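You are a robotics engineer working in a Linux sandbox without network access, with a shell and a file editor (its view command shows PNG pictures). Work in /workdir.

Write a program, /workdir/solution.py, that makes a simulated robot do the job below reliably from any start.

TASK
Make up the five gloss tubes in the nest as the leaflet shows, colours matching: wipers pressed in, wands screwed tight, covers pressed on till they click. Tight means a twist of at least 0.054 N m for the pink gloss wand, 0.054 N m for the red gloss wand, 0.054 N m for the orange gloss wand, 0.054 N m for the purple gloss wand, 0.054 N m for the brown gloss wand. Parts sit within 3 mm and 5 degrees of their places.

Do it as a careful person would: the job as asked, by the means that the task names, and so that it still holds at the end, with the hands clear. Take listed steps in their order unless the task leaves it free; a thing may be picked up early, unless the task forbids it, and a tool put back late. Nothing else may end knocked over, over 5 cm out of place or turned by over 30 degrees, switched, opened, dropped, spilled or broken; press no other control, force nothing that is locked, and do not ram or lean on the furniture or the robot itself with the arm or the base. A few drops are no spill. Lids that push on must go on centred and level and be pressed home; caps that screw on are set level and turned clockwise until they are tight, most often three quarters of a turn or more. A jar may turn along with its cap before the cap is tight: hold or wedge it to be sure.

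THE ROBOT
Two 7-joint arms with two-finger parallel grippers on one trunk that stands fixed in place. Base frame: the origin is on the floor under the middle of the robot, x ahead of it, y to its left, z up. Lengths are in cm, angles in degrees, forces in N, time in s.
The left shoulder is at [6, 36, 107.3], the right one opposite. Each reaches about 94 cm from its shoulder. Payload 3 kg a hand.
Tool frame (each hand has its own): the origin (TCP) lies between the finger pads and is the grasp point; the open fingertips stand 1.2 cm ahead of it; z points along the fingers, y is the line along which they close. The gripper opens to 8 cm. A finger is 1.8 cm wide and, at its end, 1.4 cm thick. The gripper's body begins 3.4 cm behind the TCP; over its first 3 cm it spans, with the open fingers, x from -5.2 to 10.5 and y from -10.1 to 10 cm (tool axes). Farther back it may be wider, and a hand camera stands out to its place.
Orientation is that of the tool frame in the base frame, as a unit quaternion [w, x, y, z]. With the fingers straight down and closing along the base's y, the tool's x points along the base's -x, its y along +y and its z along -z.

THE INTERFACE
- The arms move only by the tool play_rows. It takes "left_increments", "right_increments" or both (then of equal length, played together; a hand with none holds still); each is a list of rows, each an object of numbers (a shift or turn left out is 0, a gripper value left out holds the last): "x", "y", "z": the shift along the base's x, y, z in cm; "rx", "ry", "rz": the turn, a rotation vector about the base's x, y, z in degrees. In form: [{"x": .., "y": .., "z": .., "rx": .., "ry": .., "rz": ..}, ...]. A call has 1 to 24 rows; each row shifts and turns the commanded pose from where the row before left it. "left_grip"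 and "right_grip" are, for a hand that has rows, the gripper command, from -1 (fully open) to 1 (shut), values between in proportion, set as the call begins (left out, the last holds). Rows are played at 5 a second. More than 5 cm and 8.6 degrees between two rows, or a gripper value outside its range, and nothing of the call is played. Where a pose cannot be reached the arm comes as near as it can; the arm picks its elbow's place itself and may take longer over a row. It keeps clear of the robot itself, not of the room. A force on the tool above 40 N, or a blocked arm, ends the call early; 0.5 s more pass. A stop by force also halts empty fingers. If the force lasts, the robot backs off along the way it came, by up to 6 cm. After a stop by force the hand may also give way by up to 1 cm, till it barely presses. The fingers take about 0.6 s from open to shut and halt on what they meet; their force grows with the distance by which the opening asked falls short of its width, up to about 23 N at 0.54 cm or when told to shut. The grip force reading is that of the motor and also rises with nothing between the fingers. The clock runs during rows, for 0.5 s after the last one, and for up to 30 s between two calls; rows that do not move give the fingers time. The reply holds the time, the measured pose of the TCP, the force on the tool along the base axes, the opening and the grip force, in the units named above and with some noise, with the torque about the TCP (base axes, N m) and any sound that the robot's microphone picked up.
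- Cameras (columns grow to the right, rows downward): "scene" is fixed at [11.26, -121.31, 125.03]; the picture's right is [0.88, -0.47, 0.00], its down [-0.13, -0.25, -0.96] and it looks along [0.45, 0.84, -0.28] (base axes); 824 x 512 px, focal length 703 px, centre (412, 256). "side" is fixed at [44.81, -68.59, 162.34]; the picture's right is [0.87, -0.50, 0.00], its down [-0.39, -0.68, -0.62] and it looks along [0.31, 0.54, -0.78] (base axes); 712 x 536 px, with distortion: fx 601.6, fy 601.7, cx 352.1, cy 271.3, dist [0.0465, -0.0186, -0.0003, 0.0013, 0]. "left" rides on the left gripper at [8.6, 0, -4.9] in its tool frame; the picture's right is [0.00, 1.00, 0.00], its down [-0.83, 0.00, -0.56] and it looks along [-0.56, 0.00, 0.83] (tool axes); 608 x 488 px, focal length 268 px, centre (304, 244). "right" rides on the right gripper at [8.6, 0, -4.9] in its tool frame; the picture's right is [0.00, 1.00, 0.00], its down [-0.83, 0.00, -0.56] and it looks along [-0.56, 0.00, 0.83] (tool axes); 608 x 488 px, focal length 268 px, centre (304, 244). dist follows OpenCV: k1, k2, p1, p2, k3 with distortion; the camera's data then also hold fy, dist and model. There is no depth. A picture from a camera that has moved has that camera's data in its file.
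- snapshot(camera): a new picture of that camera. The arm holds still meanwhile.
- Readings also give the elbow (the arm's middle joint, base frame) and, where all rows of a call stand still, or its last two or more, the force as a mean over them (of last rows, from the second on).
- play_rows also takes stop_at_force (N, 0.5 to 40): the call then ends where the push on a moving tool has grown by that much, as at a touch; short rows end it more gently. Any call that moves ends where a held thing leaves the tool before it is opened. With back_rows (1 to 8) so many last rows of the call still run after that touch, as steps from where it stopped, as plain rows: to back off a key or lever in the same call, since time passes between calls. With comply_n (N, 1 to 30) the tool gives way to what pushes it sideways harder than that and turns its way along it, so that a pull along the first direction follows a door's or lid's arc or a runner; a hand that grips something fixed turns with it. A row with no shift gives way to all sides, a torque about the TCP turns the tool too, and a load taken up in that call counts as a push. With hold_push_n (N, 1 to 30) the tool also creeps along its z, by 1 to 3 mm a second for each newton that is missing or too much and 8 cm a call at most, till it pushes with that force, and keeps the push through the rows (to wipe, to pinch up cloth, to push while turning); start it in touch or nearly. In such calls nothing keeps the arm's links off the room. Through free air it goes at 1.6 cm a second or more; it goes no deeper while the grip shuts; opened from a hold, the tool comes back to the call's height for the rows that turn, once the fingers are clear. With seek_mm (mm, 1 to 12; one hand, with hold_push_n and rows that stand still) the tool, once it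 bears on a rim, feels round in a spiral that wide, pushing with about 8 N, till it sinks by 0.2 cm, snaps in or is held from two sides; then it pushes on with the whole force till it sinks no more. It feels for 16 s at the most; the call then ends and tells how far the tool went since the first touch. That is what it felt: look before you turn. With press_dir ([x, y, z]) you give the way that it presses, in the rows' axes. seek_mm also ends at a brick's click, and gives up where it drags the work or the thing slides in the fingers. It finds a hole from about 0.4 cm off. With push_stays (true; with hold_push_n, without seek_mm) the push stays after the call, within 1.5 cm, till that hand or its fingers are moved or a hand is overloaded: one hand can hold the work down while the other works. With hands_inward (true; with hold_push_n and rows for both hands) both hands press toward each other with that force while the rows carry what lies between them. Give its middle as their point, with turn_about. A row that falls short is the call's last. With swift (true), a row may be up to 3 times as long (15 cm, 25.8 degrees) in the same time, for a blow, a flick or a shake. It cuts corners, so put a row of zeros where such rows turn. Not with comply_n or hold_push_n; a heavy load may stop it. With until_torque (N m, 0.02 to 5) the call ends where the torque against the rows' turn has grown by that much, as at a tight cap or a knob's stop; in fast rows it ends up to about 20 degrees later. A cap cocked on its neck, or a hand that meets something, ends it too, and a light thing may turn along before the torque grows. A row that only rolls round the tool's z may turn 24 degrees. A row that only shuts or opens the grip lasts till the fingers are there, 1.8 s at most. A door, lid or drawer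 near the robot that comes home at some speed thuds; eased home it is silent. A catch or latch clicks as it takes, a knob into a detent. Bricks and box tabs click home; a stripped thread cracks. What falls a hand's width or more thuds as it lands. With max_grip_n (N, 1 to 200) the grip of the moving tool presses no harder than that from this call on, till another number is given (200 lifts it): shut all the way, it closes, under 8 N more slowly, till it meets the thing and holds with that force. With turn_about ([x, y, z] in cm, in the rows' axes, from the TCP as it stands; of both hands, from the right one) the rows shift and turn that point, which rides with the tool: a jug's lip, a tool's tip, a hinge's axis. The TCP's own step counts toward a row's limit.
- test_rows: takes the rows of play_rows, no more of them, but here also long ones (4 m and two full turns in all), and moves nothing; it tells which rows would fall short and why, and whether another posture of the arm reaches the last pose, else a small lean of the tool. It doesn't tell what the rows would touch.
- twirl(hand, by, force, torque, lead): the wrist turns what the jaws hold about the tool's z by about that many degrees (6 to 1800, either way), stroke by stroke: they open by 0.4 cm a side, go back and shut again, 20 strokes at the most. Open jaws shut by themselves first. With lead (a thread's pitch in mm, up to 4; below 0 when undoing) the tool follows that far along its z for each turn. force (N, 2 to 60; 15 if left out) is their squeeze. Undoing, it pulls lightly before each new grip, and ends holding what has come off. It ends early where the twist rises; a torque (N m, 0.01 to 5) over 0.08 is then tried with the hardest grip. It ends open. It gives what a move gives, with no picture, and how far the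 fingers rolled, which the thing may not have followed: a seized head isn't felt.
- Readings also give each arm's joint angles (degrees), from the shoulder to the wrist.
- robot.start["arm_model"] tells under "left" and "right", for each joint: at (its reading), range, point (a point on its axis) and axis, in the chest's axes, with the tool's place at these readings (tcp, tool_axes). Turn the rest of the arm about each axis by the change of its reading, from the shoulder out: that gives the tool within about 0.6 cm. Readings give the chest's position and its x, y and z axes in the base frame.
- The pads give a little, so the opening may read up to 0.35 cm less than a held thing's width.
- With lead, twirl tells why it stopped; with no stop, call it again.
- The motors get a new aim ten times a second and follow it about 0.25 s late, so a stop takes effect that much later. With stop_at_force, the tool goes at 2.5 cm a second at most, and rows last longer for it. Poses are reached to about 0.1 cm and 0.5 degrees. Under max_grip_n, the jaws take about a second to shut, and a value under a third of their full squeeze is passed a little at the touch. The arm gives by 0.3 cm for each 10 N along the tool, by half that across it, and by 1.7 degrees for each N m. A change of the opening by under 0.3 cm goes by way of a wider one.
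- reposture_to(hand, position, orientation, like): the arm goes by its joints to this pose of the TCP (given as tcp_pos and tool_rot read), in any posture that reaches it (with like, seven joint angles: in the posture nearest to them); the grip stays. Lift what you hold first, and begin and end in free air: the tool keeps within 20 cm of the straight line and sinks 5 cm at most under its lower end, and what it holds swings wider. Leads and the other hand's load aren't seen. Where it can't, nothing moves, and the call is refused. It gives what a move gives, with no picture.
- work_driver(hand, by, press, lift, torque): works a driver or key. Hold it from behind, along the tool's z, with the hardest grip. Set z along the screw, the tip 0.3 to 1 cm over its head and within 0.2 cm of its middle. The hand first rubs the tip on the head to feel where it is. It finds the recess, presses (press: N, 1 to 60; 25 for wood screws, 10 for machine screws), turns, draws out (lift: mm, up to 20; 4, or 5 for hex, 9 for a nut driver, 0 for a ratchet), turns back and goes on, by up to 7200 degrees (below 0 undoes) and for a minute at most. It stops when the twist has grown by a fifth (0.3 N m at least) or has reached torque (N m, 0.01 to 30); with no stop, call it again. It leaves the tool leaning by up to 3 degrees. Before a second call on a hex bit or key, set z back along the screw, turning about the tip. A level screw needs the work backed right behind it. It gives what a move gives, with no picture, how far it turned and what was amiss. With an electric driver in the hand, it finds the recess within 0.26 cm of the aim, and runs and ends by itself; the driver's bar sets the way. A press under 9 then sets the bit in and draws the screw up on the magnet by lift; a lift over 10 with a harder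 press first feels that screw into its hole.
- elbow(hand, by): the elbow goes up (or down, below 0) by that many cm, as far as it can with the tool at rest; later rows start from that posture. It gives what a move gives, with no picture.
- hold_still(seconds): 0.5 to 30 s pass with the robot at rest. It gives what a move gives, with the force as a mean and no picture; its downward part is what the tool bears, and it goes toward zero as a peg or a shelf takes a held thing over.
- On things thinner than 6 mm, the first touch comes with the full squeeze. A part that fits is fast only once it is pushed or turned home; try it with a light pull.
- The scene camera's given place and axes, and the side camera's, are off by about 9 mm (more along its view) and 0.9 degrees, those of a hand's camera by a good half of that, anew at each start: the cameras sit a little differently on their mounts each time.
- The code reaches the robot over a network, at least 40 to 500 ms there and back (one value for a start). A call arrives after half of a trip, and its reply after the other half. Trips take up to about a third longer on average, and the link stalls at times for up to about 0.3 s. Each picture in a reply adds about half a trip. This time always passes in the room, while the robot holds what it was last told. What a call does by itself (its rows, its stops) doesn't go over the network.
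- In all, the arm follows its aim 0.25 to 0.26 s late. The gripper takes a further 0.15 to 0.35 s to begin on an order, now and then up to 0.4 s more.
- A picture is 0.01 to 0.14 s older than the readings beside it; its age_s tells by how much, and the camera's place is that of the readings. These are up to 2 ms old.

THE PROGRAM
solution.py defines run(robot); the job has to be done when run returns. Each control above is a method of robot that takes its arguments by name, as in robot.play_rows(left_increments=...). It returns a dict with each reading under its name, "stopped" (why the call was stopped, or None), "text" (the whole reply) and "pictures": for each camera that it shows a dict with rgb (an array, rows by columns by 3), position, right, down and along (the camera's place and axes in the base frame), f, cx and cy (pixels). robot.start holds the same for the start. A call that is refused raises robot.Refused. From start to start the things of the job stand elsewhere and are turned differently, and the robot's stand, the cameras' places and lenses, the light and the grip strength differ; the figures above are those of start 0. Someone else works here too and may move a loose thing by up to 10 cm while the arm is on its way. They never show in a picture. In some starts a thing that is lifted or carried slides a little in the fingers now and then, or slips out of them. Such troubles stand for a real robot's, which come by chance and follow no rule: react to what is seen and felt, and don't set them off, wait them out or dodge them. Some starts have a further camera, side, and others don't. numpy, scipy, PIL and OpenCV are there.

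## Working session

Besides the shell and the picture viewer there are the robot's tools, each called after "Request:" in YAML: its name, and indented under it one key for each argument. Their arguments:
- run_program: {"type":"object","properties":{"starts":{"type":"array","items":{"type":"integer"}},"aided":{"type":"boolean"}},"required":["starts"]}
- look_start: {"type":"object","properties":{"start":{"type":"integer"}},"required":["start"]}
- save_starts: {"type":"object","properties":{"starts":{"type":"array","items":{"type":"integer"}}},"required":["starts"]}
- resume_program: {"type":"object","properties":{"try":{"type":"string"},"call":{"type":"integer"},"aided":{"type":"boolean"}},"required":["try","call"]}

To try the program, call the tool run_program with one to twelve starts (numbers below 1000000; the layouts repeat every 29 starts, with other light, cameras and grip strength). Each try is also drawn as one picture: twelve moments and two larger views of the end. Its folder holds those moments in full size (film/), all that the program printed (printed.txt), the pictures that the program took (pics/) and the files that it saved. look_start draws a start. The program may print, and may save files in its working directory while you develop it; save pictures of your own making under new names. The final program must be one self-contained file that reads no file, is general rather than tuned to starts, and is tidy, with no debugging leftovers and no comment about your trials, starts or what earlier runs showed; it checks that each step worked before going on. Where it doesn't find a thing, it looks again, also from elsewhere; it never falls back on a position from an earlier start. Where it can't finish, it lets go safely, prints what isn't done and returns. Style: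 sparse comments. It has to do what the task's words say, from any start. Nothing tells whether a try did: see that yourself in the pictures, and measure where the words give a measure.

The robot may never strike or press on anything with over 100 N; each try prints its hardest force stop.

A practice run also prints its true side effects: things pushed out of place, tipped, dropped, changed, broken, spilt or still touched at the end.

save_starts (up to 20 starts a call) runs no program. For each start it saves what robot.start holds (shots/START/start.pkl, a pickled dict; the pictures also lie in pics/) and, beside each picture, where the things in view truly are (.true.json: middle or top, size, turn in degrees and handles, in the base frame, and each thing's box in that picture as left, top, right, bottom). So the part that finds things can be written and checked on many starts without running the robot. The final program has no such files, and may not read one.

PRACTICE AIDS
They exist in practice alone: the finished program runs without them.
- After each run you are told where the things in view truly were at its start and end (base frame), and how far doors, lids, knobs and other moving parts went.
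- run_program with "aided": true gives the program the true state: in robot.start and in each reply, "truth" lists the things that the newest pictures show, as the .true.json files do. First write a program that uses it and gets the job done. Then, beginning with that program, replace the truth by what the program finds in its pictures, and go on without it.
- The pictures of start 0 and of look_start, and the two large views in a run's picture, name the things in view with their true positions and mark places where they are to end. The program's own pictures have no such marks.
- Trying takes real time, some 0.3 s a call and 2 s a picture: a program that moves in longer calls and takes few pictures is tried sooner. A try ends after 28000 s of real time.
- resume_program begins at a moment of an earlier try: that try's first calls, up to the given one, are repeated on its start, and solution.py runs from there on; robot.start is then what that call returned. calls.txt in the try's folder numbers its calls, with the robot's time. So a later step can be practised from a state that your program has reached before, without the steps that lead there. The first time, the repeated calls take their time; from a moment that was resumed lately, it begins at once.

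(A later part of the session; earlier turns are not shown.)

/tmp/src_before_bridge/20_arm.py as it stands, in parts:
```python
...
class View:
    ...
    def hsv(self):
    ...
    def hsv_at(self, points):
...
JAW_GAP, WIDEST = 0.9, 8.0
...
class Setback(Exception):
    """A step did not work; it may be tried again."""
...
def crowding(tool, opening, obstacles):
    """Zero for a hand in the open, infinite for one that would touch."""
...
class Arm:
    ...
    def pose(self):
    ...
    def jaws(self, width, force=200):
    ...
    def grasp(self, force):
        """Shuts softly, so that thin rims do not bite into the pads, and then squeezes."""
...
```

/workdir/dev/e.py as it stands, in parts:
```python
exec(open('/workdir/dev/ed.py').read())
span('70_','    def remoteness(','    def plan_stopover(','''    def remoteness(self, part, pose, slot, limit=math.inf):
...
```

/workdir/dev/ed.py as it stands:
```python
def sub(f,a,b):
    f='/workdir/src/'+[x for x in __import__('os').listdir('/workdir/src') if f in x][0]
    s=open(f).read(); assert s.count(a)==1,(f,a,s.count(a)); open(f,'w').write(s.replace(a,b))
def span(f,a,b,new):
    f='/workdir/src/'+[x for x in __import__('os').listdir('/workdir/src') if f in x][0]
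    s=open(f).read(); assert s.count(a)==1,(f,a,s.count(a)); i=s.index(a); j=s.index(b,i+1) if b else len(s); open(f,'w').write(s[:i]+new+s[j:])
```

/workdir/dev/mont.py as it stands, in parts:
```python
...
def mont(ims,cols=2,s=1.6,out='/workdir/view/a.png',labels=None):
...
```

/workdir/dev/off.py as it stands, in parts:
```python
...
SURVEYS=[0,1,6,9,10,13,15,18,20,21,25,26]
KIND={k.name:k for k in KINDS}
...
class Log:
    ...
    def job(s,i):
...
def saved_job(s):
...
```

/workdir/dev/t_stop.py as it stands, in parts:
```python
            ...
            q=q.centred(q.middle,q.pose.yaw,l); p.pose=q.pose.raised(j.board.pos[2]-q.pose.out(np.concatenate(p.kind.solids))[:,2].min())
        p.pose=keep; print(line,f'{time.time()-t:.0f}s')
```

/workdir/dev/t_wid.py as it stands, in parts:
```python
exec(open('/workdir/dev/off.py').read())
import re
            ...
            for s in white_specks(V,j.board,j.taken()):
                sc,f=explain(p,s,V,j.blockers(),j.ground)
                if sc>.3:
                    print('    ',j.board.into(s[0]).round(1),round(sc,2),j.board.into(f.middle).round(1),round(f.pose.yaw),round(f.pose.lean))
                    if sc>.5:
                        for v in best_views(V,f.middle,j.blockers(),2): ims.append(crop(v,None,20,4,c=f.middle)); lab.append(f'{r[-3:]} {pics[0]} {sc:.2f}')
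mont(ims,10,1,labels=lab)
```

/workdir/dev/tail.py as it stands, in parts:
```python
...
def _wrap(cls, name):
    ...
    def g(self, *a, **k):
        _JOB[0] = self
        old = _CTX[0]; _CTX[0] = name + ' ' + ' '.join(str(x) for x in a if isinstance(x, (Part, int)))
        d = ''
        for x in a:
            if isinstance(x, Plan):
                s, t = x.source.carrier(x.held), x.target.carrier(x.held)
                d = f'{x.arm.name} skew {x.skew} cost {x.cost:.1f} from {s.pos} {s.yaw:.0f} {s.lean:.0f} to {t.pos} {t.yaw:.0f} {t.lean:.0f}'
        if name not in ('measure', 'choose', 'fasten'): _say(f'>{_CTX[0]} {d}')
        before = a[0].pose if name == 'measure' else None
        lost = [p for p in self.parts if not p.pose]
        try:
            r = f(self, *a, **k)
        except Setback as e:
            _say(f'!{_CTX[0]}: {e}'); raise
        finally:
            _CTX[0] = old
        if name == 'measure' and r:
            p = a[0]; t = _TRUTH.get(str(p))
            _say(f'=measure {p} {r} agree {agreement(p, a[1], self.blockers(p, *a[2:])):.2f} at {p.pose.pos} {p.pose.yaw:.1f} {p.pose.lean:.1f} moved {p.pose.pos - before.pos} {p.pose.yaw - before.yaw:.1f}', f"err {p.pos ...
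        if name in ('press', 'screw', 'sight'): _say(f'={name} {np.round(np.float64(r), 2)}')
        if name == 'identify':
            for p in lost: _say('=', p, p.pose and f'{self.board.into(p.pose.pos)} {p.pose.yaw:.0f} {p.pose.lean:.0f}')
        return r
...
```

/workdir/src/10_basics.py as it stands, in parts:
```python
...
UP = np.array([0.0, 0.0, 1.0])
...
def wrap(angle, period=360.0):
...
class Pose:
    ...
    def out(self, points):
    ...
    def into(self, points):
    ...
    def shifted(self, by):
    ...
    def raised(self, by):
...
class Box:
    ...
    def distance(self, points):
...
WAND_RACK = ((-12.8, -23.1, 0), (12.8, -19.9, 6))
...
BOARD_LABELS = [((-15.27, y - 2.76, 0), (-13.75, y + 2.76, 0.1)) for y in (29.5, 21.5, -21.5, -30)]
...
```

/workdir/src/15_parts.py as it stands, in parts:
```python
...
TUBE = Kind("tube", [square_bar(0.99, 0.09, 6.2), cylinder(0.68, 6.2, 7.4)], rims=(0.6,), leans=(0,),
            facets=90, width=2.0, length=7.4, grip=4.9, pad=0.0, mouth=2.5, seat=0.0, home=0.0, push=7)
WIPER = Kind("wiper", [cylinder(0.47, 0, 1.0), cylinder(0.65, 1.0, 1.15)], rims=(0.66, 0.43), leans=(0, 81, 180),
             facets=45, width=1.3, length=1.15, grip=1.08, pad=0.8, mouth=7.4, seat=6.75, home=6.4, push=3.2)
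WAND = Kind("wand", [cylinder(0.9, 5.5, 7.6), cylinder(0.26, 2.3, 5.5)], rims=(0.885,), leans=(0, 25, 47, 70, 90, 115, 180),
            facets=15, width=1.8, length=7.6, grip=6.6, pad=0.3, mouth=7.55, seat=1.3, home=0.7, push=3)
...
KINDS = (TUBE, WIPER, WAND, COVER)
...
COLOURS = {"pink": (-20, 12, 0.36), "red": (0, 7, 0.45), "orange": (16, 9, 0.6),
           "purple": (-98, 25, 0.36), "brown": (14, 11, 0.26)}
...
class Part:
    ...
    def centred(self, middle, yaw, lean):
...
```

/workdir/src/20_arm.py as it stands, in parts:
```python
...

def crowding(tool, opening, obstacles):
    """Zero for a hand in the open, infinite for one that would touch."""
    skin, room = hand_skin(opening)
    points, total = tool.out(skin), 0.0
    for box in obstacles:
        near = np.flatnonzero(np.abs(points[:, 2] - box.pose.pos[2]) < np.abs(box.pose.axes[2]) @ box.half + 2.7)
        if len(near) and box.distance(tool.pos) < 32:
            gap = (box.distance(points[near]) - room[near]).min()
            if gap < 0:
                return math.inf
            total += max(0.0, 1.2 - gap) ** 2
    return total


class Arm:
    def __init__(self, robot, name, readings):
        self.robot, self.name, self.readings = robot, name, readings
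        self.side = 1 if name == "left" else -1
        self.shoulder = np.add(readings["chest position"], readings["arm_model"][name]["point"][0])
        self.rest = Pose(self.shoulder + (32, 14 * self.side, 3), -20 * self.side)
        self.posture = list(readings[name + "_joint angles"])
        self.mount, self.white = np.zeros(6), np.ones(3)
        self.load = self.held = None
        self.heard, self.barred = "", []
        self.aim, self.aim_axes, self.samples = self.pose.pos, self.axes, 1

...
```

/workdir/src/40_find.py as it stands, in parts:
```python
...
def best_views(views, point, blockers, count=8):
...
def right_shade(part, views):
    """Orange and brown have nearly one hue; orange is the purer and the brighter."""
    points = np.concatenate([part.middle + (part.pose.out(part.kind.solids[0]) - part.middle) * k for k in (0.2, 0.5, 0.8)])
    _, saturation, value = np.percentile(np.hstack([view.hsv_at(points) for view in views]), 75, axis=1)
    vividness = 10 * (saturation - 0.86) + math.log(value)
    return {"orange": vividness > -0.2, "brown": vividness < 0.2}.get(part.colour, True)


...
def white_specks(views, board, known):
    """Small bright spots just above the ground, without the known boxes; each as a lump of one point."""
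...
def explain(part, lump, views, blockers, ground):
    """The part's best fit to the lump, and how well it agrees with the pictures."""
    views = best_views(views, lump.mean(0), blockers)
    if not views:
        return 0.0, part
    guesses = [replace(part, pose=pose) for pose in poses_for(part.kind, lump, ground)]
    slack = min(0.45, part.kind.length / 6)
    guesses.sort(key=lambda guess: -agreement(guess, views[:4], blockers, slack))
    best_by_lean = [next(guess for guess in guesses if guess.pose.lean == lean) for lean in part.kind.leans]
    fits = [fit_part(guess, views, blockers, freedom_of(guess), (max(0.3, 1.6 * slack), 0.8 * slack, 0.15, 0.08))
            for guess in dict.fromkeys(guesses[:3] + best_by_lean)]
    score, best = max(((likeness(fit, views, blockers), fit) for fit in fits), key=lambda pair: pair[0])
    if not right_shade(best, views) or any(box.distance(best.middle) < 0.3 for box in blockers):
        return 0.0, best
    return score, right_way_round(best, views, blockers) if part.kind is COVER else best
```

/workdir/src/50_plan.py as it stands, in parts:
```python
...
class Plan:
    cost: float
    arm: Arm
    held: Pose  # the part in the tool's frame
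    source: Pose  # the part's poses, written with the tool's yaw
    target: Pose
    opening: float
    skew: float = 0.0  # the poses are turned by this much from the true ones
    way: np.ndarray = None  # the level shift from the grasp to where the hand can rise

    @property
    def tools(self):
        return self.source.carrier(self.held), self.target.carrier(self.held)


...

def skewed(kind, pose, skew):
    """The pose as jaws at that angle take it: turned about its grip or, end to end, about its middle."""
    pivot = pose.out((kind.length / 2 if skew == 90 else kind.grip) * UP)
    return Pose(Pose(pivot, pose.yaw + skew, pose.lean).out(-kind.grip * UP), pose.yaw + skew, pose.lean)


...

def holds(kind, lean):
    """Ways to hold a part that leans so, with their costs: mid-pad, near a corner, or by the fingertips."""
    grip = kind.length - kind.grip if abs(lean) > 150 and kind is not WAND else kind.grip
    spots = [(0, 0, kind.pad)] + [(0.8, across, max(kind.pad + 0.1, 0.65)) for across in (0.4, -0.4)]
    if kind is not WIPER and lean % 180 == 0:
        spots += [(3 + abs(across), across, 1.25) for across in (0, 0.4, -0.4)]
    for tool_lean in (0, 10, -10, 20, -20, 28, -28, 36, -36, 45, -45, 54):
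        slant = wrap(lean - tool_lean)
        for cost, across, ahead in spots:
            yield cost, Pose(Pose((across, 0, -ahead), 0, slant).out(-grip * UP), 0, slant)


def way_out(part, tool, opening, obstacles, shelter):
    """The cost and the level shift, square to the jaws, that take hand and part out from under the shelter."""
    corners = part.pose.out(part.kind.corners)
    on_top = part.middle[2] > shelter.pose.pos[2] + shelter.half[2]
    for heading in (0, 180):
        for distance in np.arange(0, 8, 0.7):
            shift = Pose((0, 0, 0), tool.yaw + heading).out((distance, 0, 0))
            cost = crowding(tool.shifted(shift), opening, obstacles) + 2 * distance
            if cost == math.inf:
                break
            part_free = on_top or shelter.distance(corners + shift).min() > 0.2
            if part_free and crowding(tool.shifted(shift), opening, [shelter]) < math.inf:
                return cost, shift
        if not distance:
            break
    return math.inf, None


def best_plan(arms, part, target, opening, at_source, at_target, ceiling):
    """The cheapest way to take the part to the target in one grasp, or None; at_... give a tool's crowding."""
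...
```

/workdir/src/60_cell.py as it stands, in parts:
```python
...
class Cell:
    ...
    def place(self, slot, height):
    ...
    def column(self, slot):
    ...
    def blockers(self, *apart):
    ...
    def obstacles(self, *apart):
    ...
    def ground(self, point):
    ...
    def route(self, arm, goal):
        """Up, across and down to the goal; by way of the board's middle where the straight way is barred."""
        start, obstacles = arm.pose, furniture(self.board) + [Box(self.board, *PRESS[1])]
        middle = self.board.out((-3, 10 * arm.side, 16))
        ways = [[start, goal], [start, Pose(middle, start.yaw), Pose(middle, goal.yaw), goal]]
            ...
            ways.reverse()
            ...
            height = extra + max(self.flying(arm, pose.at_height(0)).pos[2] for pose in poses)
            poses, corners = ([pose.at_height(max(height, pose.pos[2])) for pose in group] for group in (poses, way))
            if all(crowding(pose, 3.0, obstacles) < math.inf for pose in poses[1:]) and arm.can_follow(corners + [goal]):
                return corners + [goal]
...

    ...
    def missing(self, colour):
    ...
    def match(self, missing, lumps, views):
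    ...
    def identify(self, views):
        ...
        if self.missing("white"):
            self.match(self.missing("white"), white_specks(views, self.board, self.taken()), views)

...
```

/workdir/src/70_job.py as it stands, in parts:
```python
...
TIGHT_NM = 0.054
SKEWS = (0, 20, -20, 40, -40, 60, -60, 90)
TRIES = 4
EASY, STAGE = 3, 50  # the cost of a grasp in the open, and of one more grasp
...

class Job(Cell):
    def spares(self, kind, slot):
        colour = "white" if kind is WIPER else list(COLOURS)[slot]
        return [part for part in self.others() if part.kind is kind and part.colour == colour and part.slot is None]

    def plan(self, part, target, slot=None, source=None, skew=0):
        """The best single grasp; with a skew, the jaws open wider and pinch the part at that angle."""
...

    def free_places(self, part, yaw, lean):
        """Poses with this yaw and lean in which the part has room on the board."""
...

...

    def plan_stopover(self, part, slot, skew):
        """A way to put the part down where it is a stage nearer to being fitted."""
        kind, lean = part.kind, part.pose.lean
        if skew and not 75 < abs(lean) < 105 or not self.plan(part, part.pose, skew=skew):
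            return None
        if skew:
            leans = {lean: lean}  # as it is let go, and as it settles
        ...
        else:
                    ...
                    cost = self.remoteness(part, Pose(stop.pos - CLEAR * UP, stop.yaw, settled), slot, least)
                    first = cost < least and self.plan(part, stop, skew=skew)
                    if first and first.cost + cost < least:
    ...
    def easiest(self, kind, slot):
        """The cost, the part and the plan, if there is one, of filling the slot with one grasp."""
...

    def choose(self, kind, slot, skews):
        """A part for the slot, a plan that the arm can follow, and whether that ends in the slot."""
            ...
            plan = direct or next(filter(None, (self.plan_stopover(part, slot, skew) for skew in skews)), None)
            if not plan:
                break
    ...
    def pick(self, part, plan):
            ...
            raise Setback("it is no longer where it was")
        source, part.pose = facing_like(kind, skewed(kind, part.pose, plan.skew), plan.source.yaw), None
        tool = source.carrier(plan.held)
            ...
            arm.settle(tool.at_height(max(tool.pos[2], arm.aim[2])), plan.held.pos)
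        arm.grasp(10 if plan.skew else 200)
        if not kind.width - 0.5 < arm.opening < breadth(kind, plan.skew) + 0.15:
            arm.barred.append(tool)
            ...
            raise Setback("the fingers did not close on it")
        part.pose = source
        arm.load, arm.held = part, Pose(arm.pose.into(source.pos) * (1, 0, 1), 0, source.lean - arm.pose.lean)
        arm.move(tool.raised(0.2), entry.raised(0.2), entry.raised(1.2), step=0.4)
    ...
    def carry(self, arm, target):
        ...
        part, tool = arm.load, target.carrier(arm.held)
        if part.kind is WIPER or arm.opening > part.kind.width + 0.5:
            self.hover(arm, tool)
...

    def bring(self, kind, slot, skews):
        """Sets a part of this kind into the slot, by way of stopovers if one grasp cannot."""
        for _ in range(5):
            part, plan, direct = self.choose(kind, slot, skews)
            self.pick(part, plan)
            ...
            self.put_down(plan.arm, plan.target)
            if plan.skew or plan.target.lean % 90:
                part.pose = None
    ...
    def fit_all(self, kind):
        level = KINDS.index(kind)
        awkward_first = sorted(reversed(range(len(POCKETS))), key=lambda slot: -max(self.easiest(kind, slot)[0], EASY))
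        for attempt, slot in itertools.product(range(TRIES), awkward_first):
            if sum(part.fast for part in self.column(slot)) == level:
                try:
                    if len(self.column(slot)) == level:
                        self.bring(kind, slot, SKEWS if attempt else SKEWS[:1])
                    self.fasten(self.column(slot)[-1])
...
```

View /workdir/view/a.png

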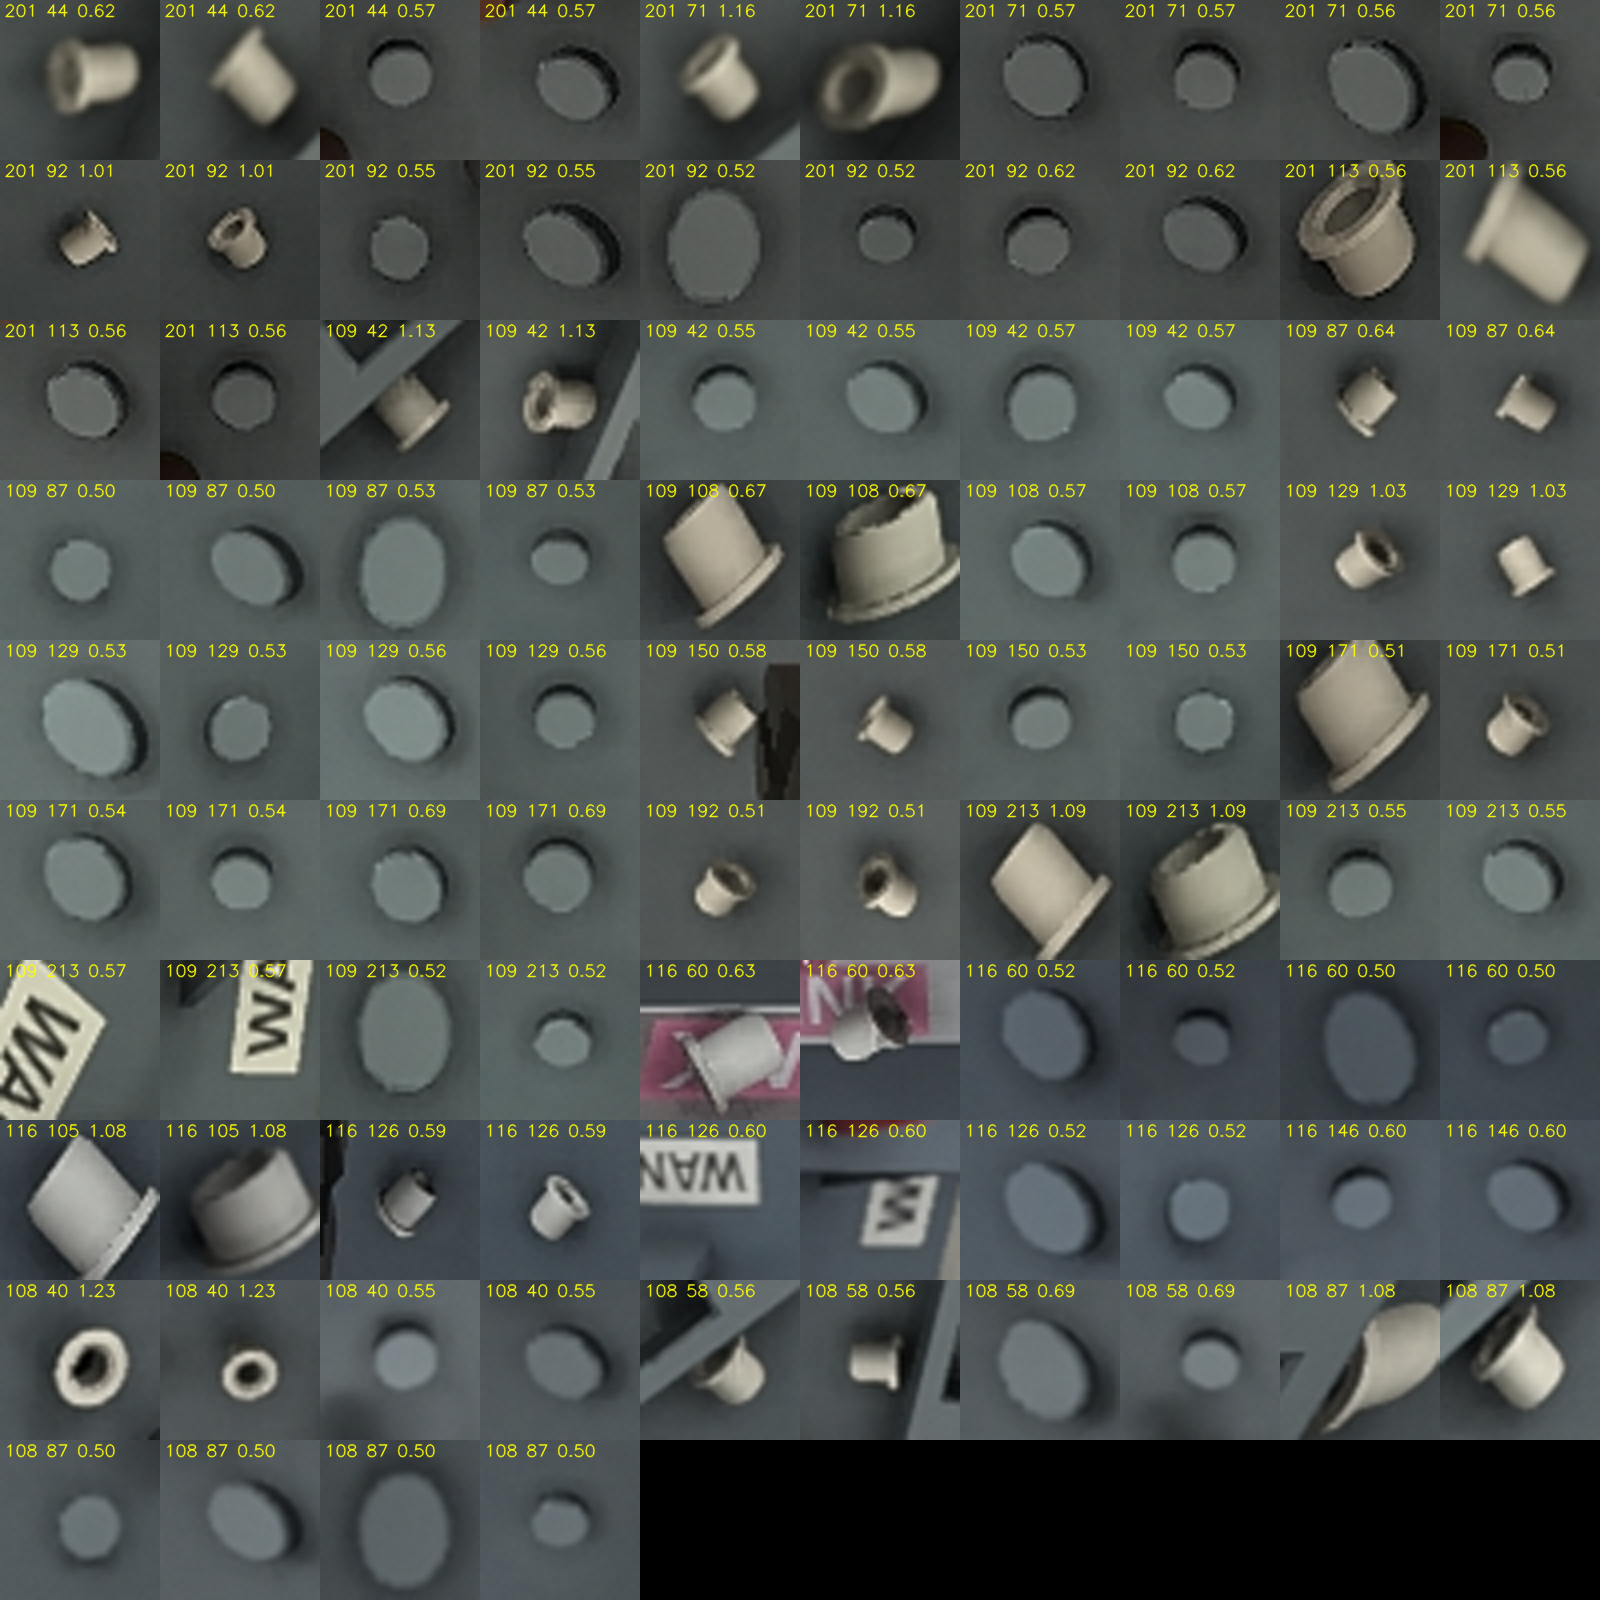

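```bash
cd /workdir && python3 - <<'E'
exec(open('/workdir/dev/ed.py').read())
f='40_find'
sub(f,'''            for guess in dict.fromkeys(guesses[:3] + best_by_lean)]''','''            for guess in (guesses if part.kind is WIPER else dict.fromkeys(guesses[:3] + best_by_lean))]''')
s=open('/workdir/dev/t_wid.py').read()
s=s.replace("sc,f=explain(p,s,V,j.blockers(),j.ground)","t0=time.time(); sc,f=explain(p,s,V,j.blockers(),j.ground); t0=time.time()-t0; pts=np.concatenate([f.middle + (f.pose.out(f.kind.solids[0]) - f.middle) * k for k in (0.2, 0.5, 0.8)]); hsv=np.percentile(np.hstack([v.hsv_at(pts) for v in best_views(V,f.middle,j.blockers()) or V]), 75, axis=1)")
s=s.replace("if sc>.3:","if sc>.5:").replace("round(f.pose.lean))","round(f.pose.lean),hsv[1:],round(t0,1))").replace("mont(ims","if 0: mont(ims")
open('/workdir/dev/t_wid.py','w').write(s)
E
(python3 dev/t_wid.py 032_start201 031_start116 031_start108 031_start107 > /tmp/g1 & python3 dev/t_wid.py 031_start109 031_start102 031_start96 031_start110 > /tmp/g2; wait); cat /tmp/g1 /tmp/g2 | sed 's/array//g' | awk '/^0/{print;n=0;next} {if($0 ~ /-(29|30)\./){if(n++>0)next} print}' | tr -s ' '
```

```text
032_start201 44 [-1.97 18.14 0.48] 163 81 true []
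 [-2.8 18.4 1. ] 1.25 [-2.8 18.6 0.6] 286 81 [0.04 1.81] 1.6
 [ -9.8 -30. 1. ] 0.74 [ -9.9 -30. 0.6] 216 81 [0.35 1.26] 1.3
032_start201 71 [-2.68 18.94 0.48] 273 81 true []
 [-2.6 18.4 1. ] 1.16 [-2.7 18.4 0.6] 273 81 [0.04 1.95] 1.5
 [ -5. -30. 1.] 0.62 [ -4.9 -30. 0.6] 189 81 [0.35 1.18] 1.3
032_start201 92 [-10.51 0.22 0.49] 224 81 true []
 [-11. -0.2 1. ] 1.03 [-10.9 -0.1 0.6] 222 81 [0.06 2.06] 1.1
 [ -9.8 -30. 1. ] 0.68 [ -9.9 -30.1 0.6] 177 81 [0.34 1.22] 1.1
032_start201 113 [-10.05 -30.03 1.15] 0 180 true []
 [-11.4 -0.6 1. ] 1.25 [-11.4 -0.6 0.6] 229 81 [0.07 2.21] 1.7
 [-10. -30. 1.] 0.71 [ -9.9 -30.1 0.6] 198 81 [0.35 1.18] 1.4
031_start116 60 [-1.67 8.39 3.79] 41 81 true [(([-1. , 9. , 3.7]), 52.0, 81)]
 [-1. 9. 4.3] 0.89 [-1.1 9.1 3.9] 315 81 [0.09 3.22] 1.7
 [ -9.8 -30. 1. ] 0.69 [ -9.9 -30. 0.6] 181 81 [0.36 1.02] 1.5
031_start116 105 [-12.04 7.68 0.49] 52 81 true [(([-11.7, 8.1, 0.5]), -59.0, 81)]
 [-11.6 8.2 1. ] 1.08 [-11.7 8.1 0.6] 52 81 [0.06 3.12] 2.0
031_start116 126 [-14.07 -19.23 0.49] 301 81 true [(([-11. , 8. , 0.5]), 25.0, 81)]
 [-11. 8. 1.] 0.99 [-11. 8. 0.6] 144 81 [0.05 2. ] 1.6
 [-13.6 -19.8 1. ] 0.6 [-13.8 -19.7 0.6] 301 81 [0.05 2.77] 0.8
 [ -9.8 -30. 1. ] 0.54 [-10. -29.8 0.6] 293 81 [0.36 1.42] 1.3
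031_start116 146 [-10.01 -30.01 1.15] 0 180 true [(([-11. , 8. , 0.5]), 25.0, 81)]
 [-11. 8. 1.] 0.99 [-11. 8. 0.6] 137 81 [0.06 2.22] 1.5
 [-10. -30. 1.] 0.96 [ -9.9 -30. 0.6] 202 81 [0.36 1.38] 1.2
031_start108 40 [-9.37 26.69 0.01] 0 0 true [(([-9.4, 26.8, 0.6]), 89.0, 0)]
 [-9.6 26.8 1. ] 1.23 [-9.4 26.7 0.5] 0 0 [0.07 1.77] 1.5
 [-14.4 -31.4 1. ] 0.76 [-14.2 -31.8 0.6] 152 81 [0.09 2.57] 1.1
 [10.2 47.2 0.1] 0.54 [ 9.9 47.2 -0.3] 326 81 [0.2 1.52] 1.0
 [-10. -29.8 1. ] 0.79 [ -9.9 -29.9 0.6] 233 81 [0.34 1.3 ] 1.3
031_start108 58 [-10.11 -29.32 0.49] 277 81 true [(([-9.4, 26.8, 0.6]), 89.0, 0), (([-5.8, 24.4, 0.5]), -171.0, 81)]
 [-6. 24.2 1. ] 1.11 [-5.9 24.3 0.6] 280 81 [0.03 2.45] 1.1
 [-10. -30. 1.] 0.7 [ -9.9 -30. 0.6] 188 81 [0.34 1.18] 1.3
 [ 12.4 -20.4 7. ] 0.52 [ 12.2 -20. 6.6] 243 81 [0.31 1.41] 1.5
 [-14.4 -31.2 1. ] 0.76 [-14.2 -31. 0.6] 270 81 [0.09 2.04] 1.2
031_start108 87 [-5.98 24.78 0.49] 284 81 true [(([-5.8, 24.4, 0.5]), -171.0, 81)]
 [-6. 24.2 1. ] 1.11 [-5.9 24.3 0.6] 288 81 [0.03 2.52] 1.6
 [ -9.8 -29.8 1. ] 0.87 [ -9.7 -29.8 0.6] 198 81 [0.35 1.23] 1.4
 [-13.8 -19.8 1. ] 0.62 [-13.8 -19.9 0.6] 111 81 [0.07 2.18] 0.9
 [ 9.4 -36. 0.1] 0.52 [ 9.4 -35.6 -0.3] 278 81 [0.19 1.21] 1.4
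031_start107 54 [ -5.64 -29.83 0.48] 343 81 true [(([-0.2, 18.8, 0.6]), -50.0, 81)]
 [-0.2 18.8 1. ] 1.19 [-0.2 18.7 0.6] 60 81 [0.04 2.07] 1.6
 [ -5. -30. 1.] 0.71 [ -5.2 -30. 0.6] 3 81 [0.36 0.98] 1.3
031_start107 74 [ 0.19 19.46 0.49] 235 81 true [(([-0.2, 18.8, 0.6]), -50.0, 81)]
 [-0.2 18.8 1. ] 1.13 [-0.3 18.8 0.6] 60 81 [0.06 2.14] 1.5
 [-10. -30. 1.] 0.69 [ -9.9 -29.9 0.6] 181 81 [0.33 0.82] 1.4
031_start109 42 [-4.1 23.31 0.48] 94 81 true [(([-4.1, 23.9, 0.5]), 24.0, 81)]
 [-4.2 24. 1. ] 1.14 [-4.1 23.8 0.6] 95 81 [0.05 1.19] 1.5
 [-10. -29.8 1. ] 0.69 [ -9.9 -30. 0.6] 192 81 [0.34 1.05] 1.3
 [-13.6 -20.2 1. ] 0.56 [-13.7 -20.2 0.6] -4 81 [0.26 1.92] 1.1
031_start109 87 [-11.62 8.59 0.5 ] 330 81 true [(([-11. , 8.3, 0.5]), 68.0, 81)]
 [-11. 8.2 1. ] 1.1 [-11. 8.2 0.6] 147 81 [0.05 1.81] 1.5
 [ -9.8 -30. 1. ] 0.8 [ -9.9 -30. 0.6] 185 81 [0.35 1.08] 1.3
 [-13.8 -20.2 1. ] 0.62 [-13.9 -19.8 0.6] 304 81 [0.05 2.22] 0.6
031_start109 108 [-10.77 8.46 0.5 ] 202 81 true [(([-11.4, 8.2, 0.5]), -29.0, 81)]
 [-11.4 8.2 1. ] 1.09 [-11.5 8.1 0.6] 41 81 [0.06 2.07] 1.6
 [-10. -30. 1.] 0.58 [-10.2 -29.9 0.6] 316 81 [0.35 1.12] 1.4
031_start109 129 [-11.92 7.92 0.5 ] 32 81 true [(([-11.4, 8.2, 0.5]), -39.0, 81)]
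 [-11.4 8.2 1. ] 1.05 [-11.5 8.2 0.6] 35 81 [0.05 2.48] 1.7
 [ -9.8 -30. 1. ] 0.78 [ -9.9 -29.9 0.6] 184 81 [0.34 1.23] 1.4
031_start109 150 [-11.6 8.33 0.49] 333 81 true [(([-11. , 8.1, 0.5]), 67.0, 81)]
 [-11. 8. 1.] 1.05 [-11. 8. 0.6] 139 81 [0.05 1.67] 1.6
 [-10. -30. 1.] 0.72 [ -9.9 -29.8 0.6] 218 81 [0.34 1.02] 1.4
031_start109 171 [ -5.64 -30.04 0.49] 3 81 true [(([-11. , 7.7, 0.5]), 131.0, 81)]
 [-11. 7.6 1. ] 1.08 [-11. 7.6 0.6] 46 81 [0.06 1.75] 1.6
 [ -9.8 -30. 1. ] 0.68 [ -9.9 -30. 0.6] 184 81 [0.35 1.1 ] 1.4
031_start109 192 [-10.52 8.12 0.49] 218 81 true [(([-11. , 7.7, 0.5]), 131.0, 81)]
 [-11. 7.6 1. ] 1.06 [-11.1 7.5 0.6] 66 81 [0.07 2.08] 1.5
 [ -9.8 -29.8 1. ] 0.65 [ -9.8 -29.8 0.6] 215 81 [0.35 1.17] 1.1
031_start109 213 [-11.6 7.13 0.51] 47 81 true [(([-11.2, 7.6, 0.5]), 132.0, 81)]
 [-11. 7.6 1. ] 1.09 [-11.3 7.5 0.6] 47 81 [0.06 2.18] 1.4
 [-10. -29.8 1. ] 0.72 [ -9.9 -29.9 0.6] 195 81 [0.34 1.11] 1.3
 [-13.6 -19.4 1. ] 0.57 [-13.8 -19.2 0.5] 0 0 [0.12 2.22] 1.5
031_start102 54 [1.57 7.91 3.28] 0 0 true [(([1.6, 7.9, 3.8]), 90.0, 0)]
 [1.2 8. 4.3] 0.97 [1.6 7.9 3.8] 0 0 [0.11 1.15] 1.6
 [-14. -23.6 1. ] 0.69 [-14.3 -23.3 0.6] 296 81 [0.04 1.77] 1.0
031_start96 40 [-0.72 25.19 0.49] 264 81 true [(([-0.8, 24.5, 0.5]), -6.0, 81)]
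 [-1. 24.4 1. ] 1.17 [-0.9 24.4 0.6] 70 81 [0.03 2.16] 1.5
 [ 4.8 -30. 1. ] 0.56 [ 4.9 -30.1 0.6] 61 81 [0.34 1.05] 1.2
 [18.6 25. 0.1] 0.58 [18.8 24.8 -0.3] 99 81 [0.09 1.95] 1.5
 [-13.8 -20. 1. ] 0.58 [-13.9 -20.1 0.6] 78 81 [0.05 1.86] 1.0
031_start110 102 [-6.55 23.59 0.48] 102 81 true [(([-6.7, 24.3, 0.5]), -133.0, 81)]
 [-6.8 24.4 1. ] 1.11 [-6.8 24.4 0.6] 313 81 [0.05 2.32] 1.2
 [17. 2.2 0.1] 0.64 [16.6 2.3 -0.3] 328 81 [0.2 1.09] 1.5
```

```bash
cd /workdir && cp -r src /tmp/src_032 && python3 - <<'E'
exec(open('/workdir/dev/ed.py').read())
sub('40_find','''    """Orange and brown have nearly one hue; orange is the purer and the brighter."""''','''    """Tells white from the board's grey, and orange from brown, which has its hue but is duller."""''')
sub('40_find','''{"orange": vividness > -0.2, "brown": vividness < 0.2}''','''{"white": saturation < 0.24, "orange": vividness > -0.2, "brown": vividness < 0.2}''')
sub('60_cell','''            self.match(self.missing("white"), white_specks(views, self.board, self.taken()), views)''',
'''            labels = [Box(self.board.raised(1.0), *label) for label in BOARD_LABELS]
            self.match(self.missing("white"), white_specks(views, self.board, self.taken() + labels), views)''')
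# pinches
sub('50_plan','''    skew: float = 0.0  # the poses are turned by this much from the true ones''','''    pinch: tuple = None  # with one, the poses are those that the jaws take the part to have''')
span('50_plan','def skewed(','def holds(','''def pinches(part, board):
    """Makeshift ways to take a lying part: the jaws' turn against it, and where along it they close."""
    kind, square = part.kind, wrap(board.yaw - part.pose.yaw, 90)
    turns = [0, 20, -20, 40, -40, 60, -60, 90, square, square - math.copysign(90, square)]
    spots = {TUBE: (kind.grip, 3.1, 1.2), WAND: (kind.grip,)}.get(kind)
    return [(turn, spot) for turn in sorted(turns, key=abs) if 70 < abs(part.pose.lean) < 110
            for spot in (spots if spots and abs(turn) < 65 else (kind.length / 2,))]


def pinched(kind, pose, pinch):
    """The pose of a part that the jaws would hold in the usual way where they pinch this one."""
    turn, spot = pinch or (0, kind.grip)
    return Pose(Pose(pose.out(spot * UP), pose.yaw + turn, pose.lean).out(-kind.grip * UP), pose.yaw + turn, pose.lean)


def breadth(kind, pinch):
    """The room that the part takes between the jaws."""
    turn = math.radians(abs(pinch[0]) if pinch else 0)
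    return min((kind.width + 1.8 * math.sin(turn)) / math.cos(turn), kind.width * math.cos(turn) + kind.length * math.sin(turn))


''')
span('50_plan','def way_out(','    corners =','''def way_out(part, tool, crowded, obstacles, shelter):
    """The cost and the level shift, square to the jaws, that take hand and part out from under the shelter."""
''')
sub('50_plan','crowding(tool.shifted(shift), opening, obstacles)','crowded(tool.shifted(shift), obstacles)')
sub('50_plan','crowding(tool.shifted(shift), opening, [shelter])','crowded(tool.shifted(shift), [shelter])')
sub('20_arm','def crowding(tool, opening, obstacles):','def crowding(tool, opening, obstacles, most_room=math.inf):')
sub('20_arm','    points, total = tool.out(skin), 0.0','    points, room, total = tool.out(skin), np.minimum(room, most_room), 0.0')
span('70_job','    def plan(self','    def free_places','''    def plan(self, part, target, slot=None, source=None, pinch=None):
        """The best single grasp that takes the part, or the part as if it were at the source, to the target."""
        kind, lying = part.kind, replace(part, pose=source or part.pose)
        opening = min(round(breadth(kind, pinch) + JAW_GAP, 1), WIDEST)
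        here, there = self.obstacles(part), self.obstacles(part, *self.column(slot))

        def crowded(tool, obstacles):
            return crowding(tool, opening, obstacles, self.most_room)

        def leaving(tool):
            return way_out(lying, tool, crowded, here, Box(self.board, *WAND_RACK))

        def arriving(tool):
            fingers_on_neck = kind is WIPER and slot is not None and abs(tool.lean) > 22
            return math.inf if fingers_on_neck else crowded(tool, there)

        taken = replace(part, pose=pinched(kind, lying.pose, pinch))
        plan = best_plan(self.arms, taken, pinched(kind, target, pinch), opening, lambda tool: leaving(tool)[0], arriving, self.ceiling)
        return plan and replace(plan, pinch=pinch, way=leaving(plan.tools[0])[1])

''')
sub('70_job','SKEWS = (0, 20, -20, 40, -40, 60, -60, 90)\n','')
sub('70_job','''class Job(Cell):
''','''class Job(Cell):
    most_room = math.inf  # around the hand; less is left for a part that cannot be had otherwise

''')
sub('70_job','def plan_stopover(self, part, slot, skew):','def plan_stopover(self, part, slot, pinch):')
sub('70_job','''        if skew and not 75 < abs(lean) < 105 or not self.plan(part, part.pose, skew=skew):
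            return None
        if skew:''','''        if not self.plan(part, part.pose, pinch=pinch):
            return None
        if pinch:''')
sub('70_job','self.plan(part, stop, skew=skew)','self.plan(part, stop, pinch=pinch)')
span('70_job','    def choose(self','            if not plan:','''    def choose(self, kind, slot, makeshift):
        """A part for the slot, a plan that the arm can follow, and whether that ends in the slot."""
        for _ in range(12):
            _, part, direct = self.easiest(kind, slot)
            if not part:
                raise Setback("it was not found")
            stopovers = (self.plan_stopover(part, slot, pinch) for pinch in [None] + pinches(part, self.board) * makeshift)
            plan = direct or next(filter(None, stopovers), None)
''')
sub('70_job','skewed(kind, part.pose, plan.skew)','pinched(kind, part.pose, plan.pinch)')
sub('70_job','arm.grasp(10 if plan.skew else 200)','arm.grasp(10 if plan.pinch else 200)')
sub('70_job','breadth(kind, plan.skew)','breadth(kind, plan.pinch)')
sub('70_job','''        part.pose = source
''','''        part.pose, arm.pinch = source, plan.pinch
''')
sub('20_arm','self.load = self.held = None','self.load = self.held = self.pinch = None')
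sub('70_job','if part.kind is WIPER or arm.opening > part.kind.width + 0.5:','if part.kind is WIPER or arm.pinch:')
sub('70_job','def bring(self, kind, slot, skews):','def bring(self, kind, slot, makeshift):')
sub('70_job','self.choose(kind, slot, skews)','self.choose(kind, slot, makeshift)')
sub('70_job','if plan.skew or plan.target.lean % 90:','if plan.pinch or plan.target.lean % 90:')
sub('70_job','''            if sum(part.fast for part in self.column(slot)) == level:
''','''            if sum(part.fast for part in self.column(slot)) == level:
                self.most_room = math.inf if attempt < 2 else 0.15
''')
sub('70_job','self.bring(kind, slot, SKEWS if attempt else SKEWS[:1])','self.bring(kind, slot, makeshift=attempt > 0)')
sub('70_job','''        level = KINDS.index(kind)
''','''        level, self.most_room = KINDS.index(kind), math.inf
''')
E
grep -n "skew" src/*.py; sed -i 's/skew {x.skew}/skew {x.pinch and round(x.pinch[0])}/' dev/tail.py
cat > dev/t_lie.py <<'E'
exec(open('/workdir/dev/off.py').read())
def sim(j,p,slot):
    line=''
    for k in range(5):
        for j.most_room in (math.inf,.15):
            d=j.plan(p,j.place(slot,p.kind.seat),slot); plan=d or next(filter(None,(j.plan_stopover(p,slot,k) for k in [None]+pinches(p,j.board))),None)
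            if plan: break
        if not plan: return line+' NONE'
        a,c=plan.tools; line+=f' {plan.arm.name[0]}({a.lean:.0f}>{c.lean:.0f})'+(f"pinch{plan.pinch[0]:.0f}@{plan.pinch[1]:.1f}" if plan.pinch else '')+'TIGHT'*(j.most_room<1)
        if d: return line
        t=plan.target; K=p.kind
        if plan.pinch: a,s=plan.pinch; t=Pose(Pose(t.out(K.grip*UP),t.yaw-a,t.lean).out(-s*UP),t.yaw-a,t.lean)
        q=replace(p,pose=t); l=min(K.leans+(90,)*(K is TUBE),key=lambda l:abs(l-abs(q.pose.lean)))*np.sign(q.pose.lean)
        q=q.centred(q.middle,q.pose.yaw,l); p.pose=q.pose.raised(j.board.pos[2]-q.pose.out(K.corners)[:,2].min())
    return line+' LOOP'
if sys.argv[1]=='cases':
    for r in sys.argv[2:]:
        g=Log(r); I=[i for i in range(len(g.L))]
        names=open(f'/workdir/runs/{r}/printed.txt').read().splitlines(); names=dict.fromkeys(l.split(':')[0] for l in names if 'no hand' in l)
        for n in names:
            j=g.job(len(g.L)-1); c,k=n.split(); slot=list(COLOURS).index(c); K=KIND[k]
            for q in j.parts:
                if KINDS.index(q.kind)>KINDS.index(K): q.pose=q.slot=None
            for p in j.spares(K,slot):
                t=time.time(); print(r,n,j.board.into(p.middle),round(p.pose.yaw),round(p.pose.lean),sim(j,p,slot),f'{time.time()-t:.0f}s',flush=True)
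    sys.exit()
rng=np.random.default_rng(int(sys.argv[1]))
for n in range(int(sys.argv[2])):
    s=rng.choice(SURVEYS); j=saved_job(s); level=n%4 if len(sys.argv)<4 else int(sys.argv[3]); kind=KINDS[level]; slot=int(rng.integers(5))
    for i,p in enumerate(j.parts):
        if i//5<level or i//5==level and i%5!=slot: p.slot=i%5; p.pose=j.place(p.slot,p.kind.home); p.fast=True
    p=j.parts[5*level+slot]; a,b=p.pose.pos,j.place(slot,0).pos
    while True:
        c=a+(b-a)*rng.uniform()+np.r_[rng.normal(size=2)*4,0]; c[2]=j.board.pos[2]+.1
        q=p.centred(c,rng.uniform(0,360),81 if kind is WIPER else 90).pose; q=q.raised(j.ground(c)-q.out(kind.corners)[:,2].min())
        ax=q.out(np.linspace(0,kind.length,9)[:,None]*UP)+.02*UP
        if min(o.distance(ax).min() for o in j.obstacles(p))>(.45 if kind is WIPER else kind.width/2-.05): break
    p.pose=q; t=time.time(); print(s,kind.name,slot,j.board.into(p.middle)[:2].round(1),round(wrap(q.yaw)),sim(j,p,slot),f'{time.time()-t:.0f}s',flush=True)
E
(python3 dev/t_lie.py cases 031_start110 031_start116 031_start108 > /tmp/g1 & python3 dev/t_lie.py cases 031_start102 031_start96 031_start107 > /tmp/g2; wait); cat /tmp/g1 /tmp/g2
```

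```text
031_start110 pink tube [16.69  5.81  0.86] -48 102  l(28>28)pinch20@3.1 r(0>0) l(54>-36) 17s
031_start116 brown wiper [-10.01 -30.01   0.65] 0 180  r(45>-20)TIGHT r(36>-29) r(0>0) 31s
031_start116 red cover [10.93 -0.51  1.09] 274 90  r(10>10)pinch60@1.7TIGHT l(45>-45) 13s
031_start108 purple wiper [-5.87 24.3   0.57] 284 81  l(0>0)pinch-14@0.6 l(28>-37)TIGHT r(0>0) 191s
031_start108 pink cover [  7.07 -12.53   1.7 ] 0 0  r(0>0)TIGHT 3s
031_start102 red wiper [1.57 7.91 3.78] 0 0  r(0>0)TIGHT 1s
031_start102 brown wand [ 9.21 -8.19  0.91] 68 89  r(-10>-10)pinch-40@6.6 r(45>-45) 5s
031_start96 pink wiper [-0.78 24.7   0.57] 264 81  l(0>0)pinch0@0.6 r(-20>45) r(0>0) 38s
031_start107 orange wiper [ -5.17 -29.98   0.56] 343 81  r(-20>-20)pinch-40@0.6 r(-20>45) r(0>0) 28s
031_start107 orange wiper [-0.1  19.05  0.57] 235 81  l(0>0)pinch35@0.6 r(-28>37) r(0>0) 27s
031_start107 pink wiper [ -5.17 -29.98   0.56] 343 81  r(-20>-20)pinch-40@0.6 r(-20>45) l(0>0) 28s
031_start107 pink wiper [-0.1  19.05  0.57] 235 81  l(0>0)pinch35@0.6 l(36>-29) l(0>0) 29s
```

```bash
cd /workdir && python3 -m cProfile -s cumtime dev/t_lie.py cases 031_start108 | head -40 | cut -c1-150
```

```text
031_start108 purple wiper [-5.87 24.3   0.57] 284 81  l(0>0)pinch-14@0.6 l(28>-37)TIGHT r(0>0) 323s
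031_start108 pink cover [  7.07 -12.53   1.7 ] 0 0  r(0>0)TIGHT 6s
         466918454 function calls (466900745 primitive calls) in 328.760 seconds

   Ordered by: cumulative time

   ncalls  tottime  percall  cumtime  percall filename:lineno(function)
    540/1    0.006    0.000  328.803  328.803 {built-in method builtins.exec}
        1    0.000    0.000  328.803  328.803 t_lie.py:1(<module>)
        2    0.001    0.000  328.221  164.111 t_lie.py:2(sim)
    83/82    0.000    0.000  324.080    3.952 {built-in method builtins.next}
       20    0.000    0.000  324.078   16.204 t_lie.py:6(<genexpr>)
       16    0.021    0.001  324.078   20.255 70_job.py:62(plan_stopover)
     4481    0.213    0.000  323.879    0.072 70_job.py:20(plan)
     4481    1.413    0.000  317.306    0.071 50_plan.py:83(best_plan)
      733    0.317    0.000  312.970    0.427 70_job.py:52(remoteness)
  1026978    6.070    0.000  265.081    0.000 50_plan.py:87(options)
  1589163    1.313    0.000  201.089    0.000 {built-in method builtins.max}
  4815748    3.617    0.000  199.775    0.000 50_plan.py:92(<genexpr>)
  3611811   37.087    0.000  172.057    0.000 20_arm.py:185(strain)
 14276661   31.246    0.000   55.463    0.000 _linalg.py:2623(norm)
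 13300164   26.481    0.000   55.052    0.000 10_basics.py:46(__init__)
  9551556    8.357    0.000   47.810    0.000 10_basics.py:33(ramp)
  3803402    7.210    0.000   45.485    0.000 10_basics.py:70(carrier)
  9551556    6.978    0.000   38.452    0.000 fromnumeric.py:2241(clip)
  5999700   12.483    0.000   38.131    0.000 10_basics.py:29(unit)
   151349    6.559    0.000   34.738    0.000 20_arm.py:130(crowding)
 10028233    5.196    0.000   32.236    0.000 fromnumeric.py:51(_wrapfunc)
    69051    0.122    0.000   29.164    0.000 50_plan.py:96(cheapest)
  1053339    6.479    0.000   25.621    0.000 10_basics.py:89(distance)
 12722818   23.546    0.000   25.585    0.000 10_basics.py:52(out)
    72797    0.110    0.000   25.165    0.000 70_job.py:29(leaving)
    85242    0.066    0.000   24.858    0.000 70_job.py:26(crowded)
    72599    0.036    0.000   24.605    0.000 70_job.py:37(<lambda>)
    72797    0.341    0.000   24.227    0.000 50_plan.py:65(way_out)
  3611811    1.578    0.000   24.102    0.000 10_basics.py:64(at_height)
  3612522    3.620    0.000   22.529    0.000 10_basics.py:61(raised)
  3693300    3.441    0.000   19.340    0.000 10_basics.py:58(shifted)
  9250443   19.215    0.000   19.215    0.000 {method 'reduce' of 'numpy.ufunc' objects}
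  3611811    9.794    0.000   17.554    0.000 20_arm.py:180(easy_yaw)
```

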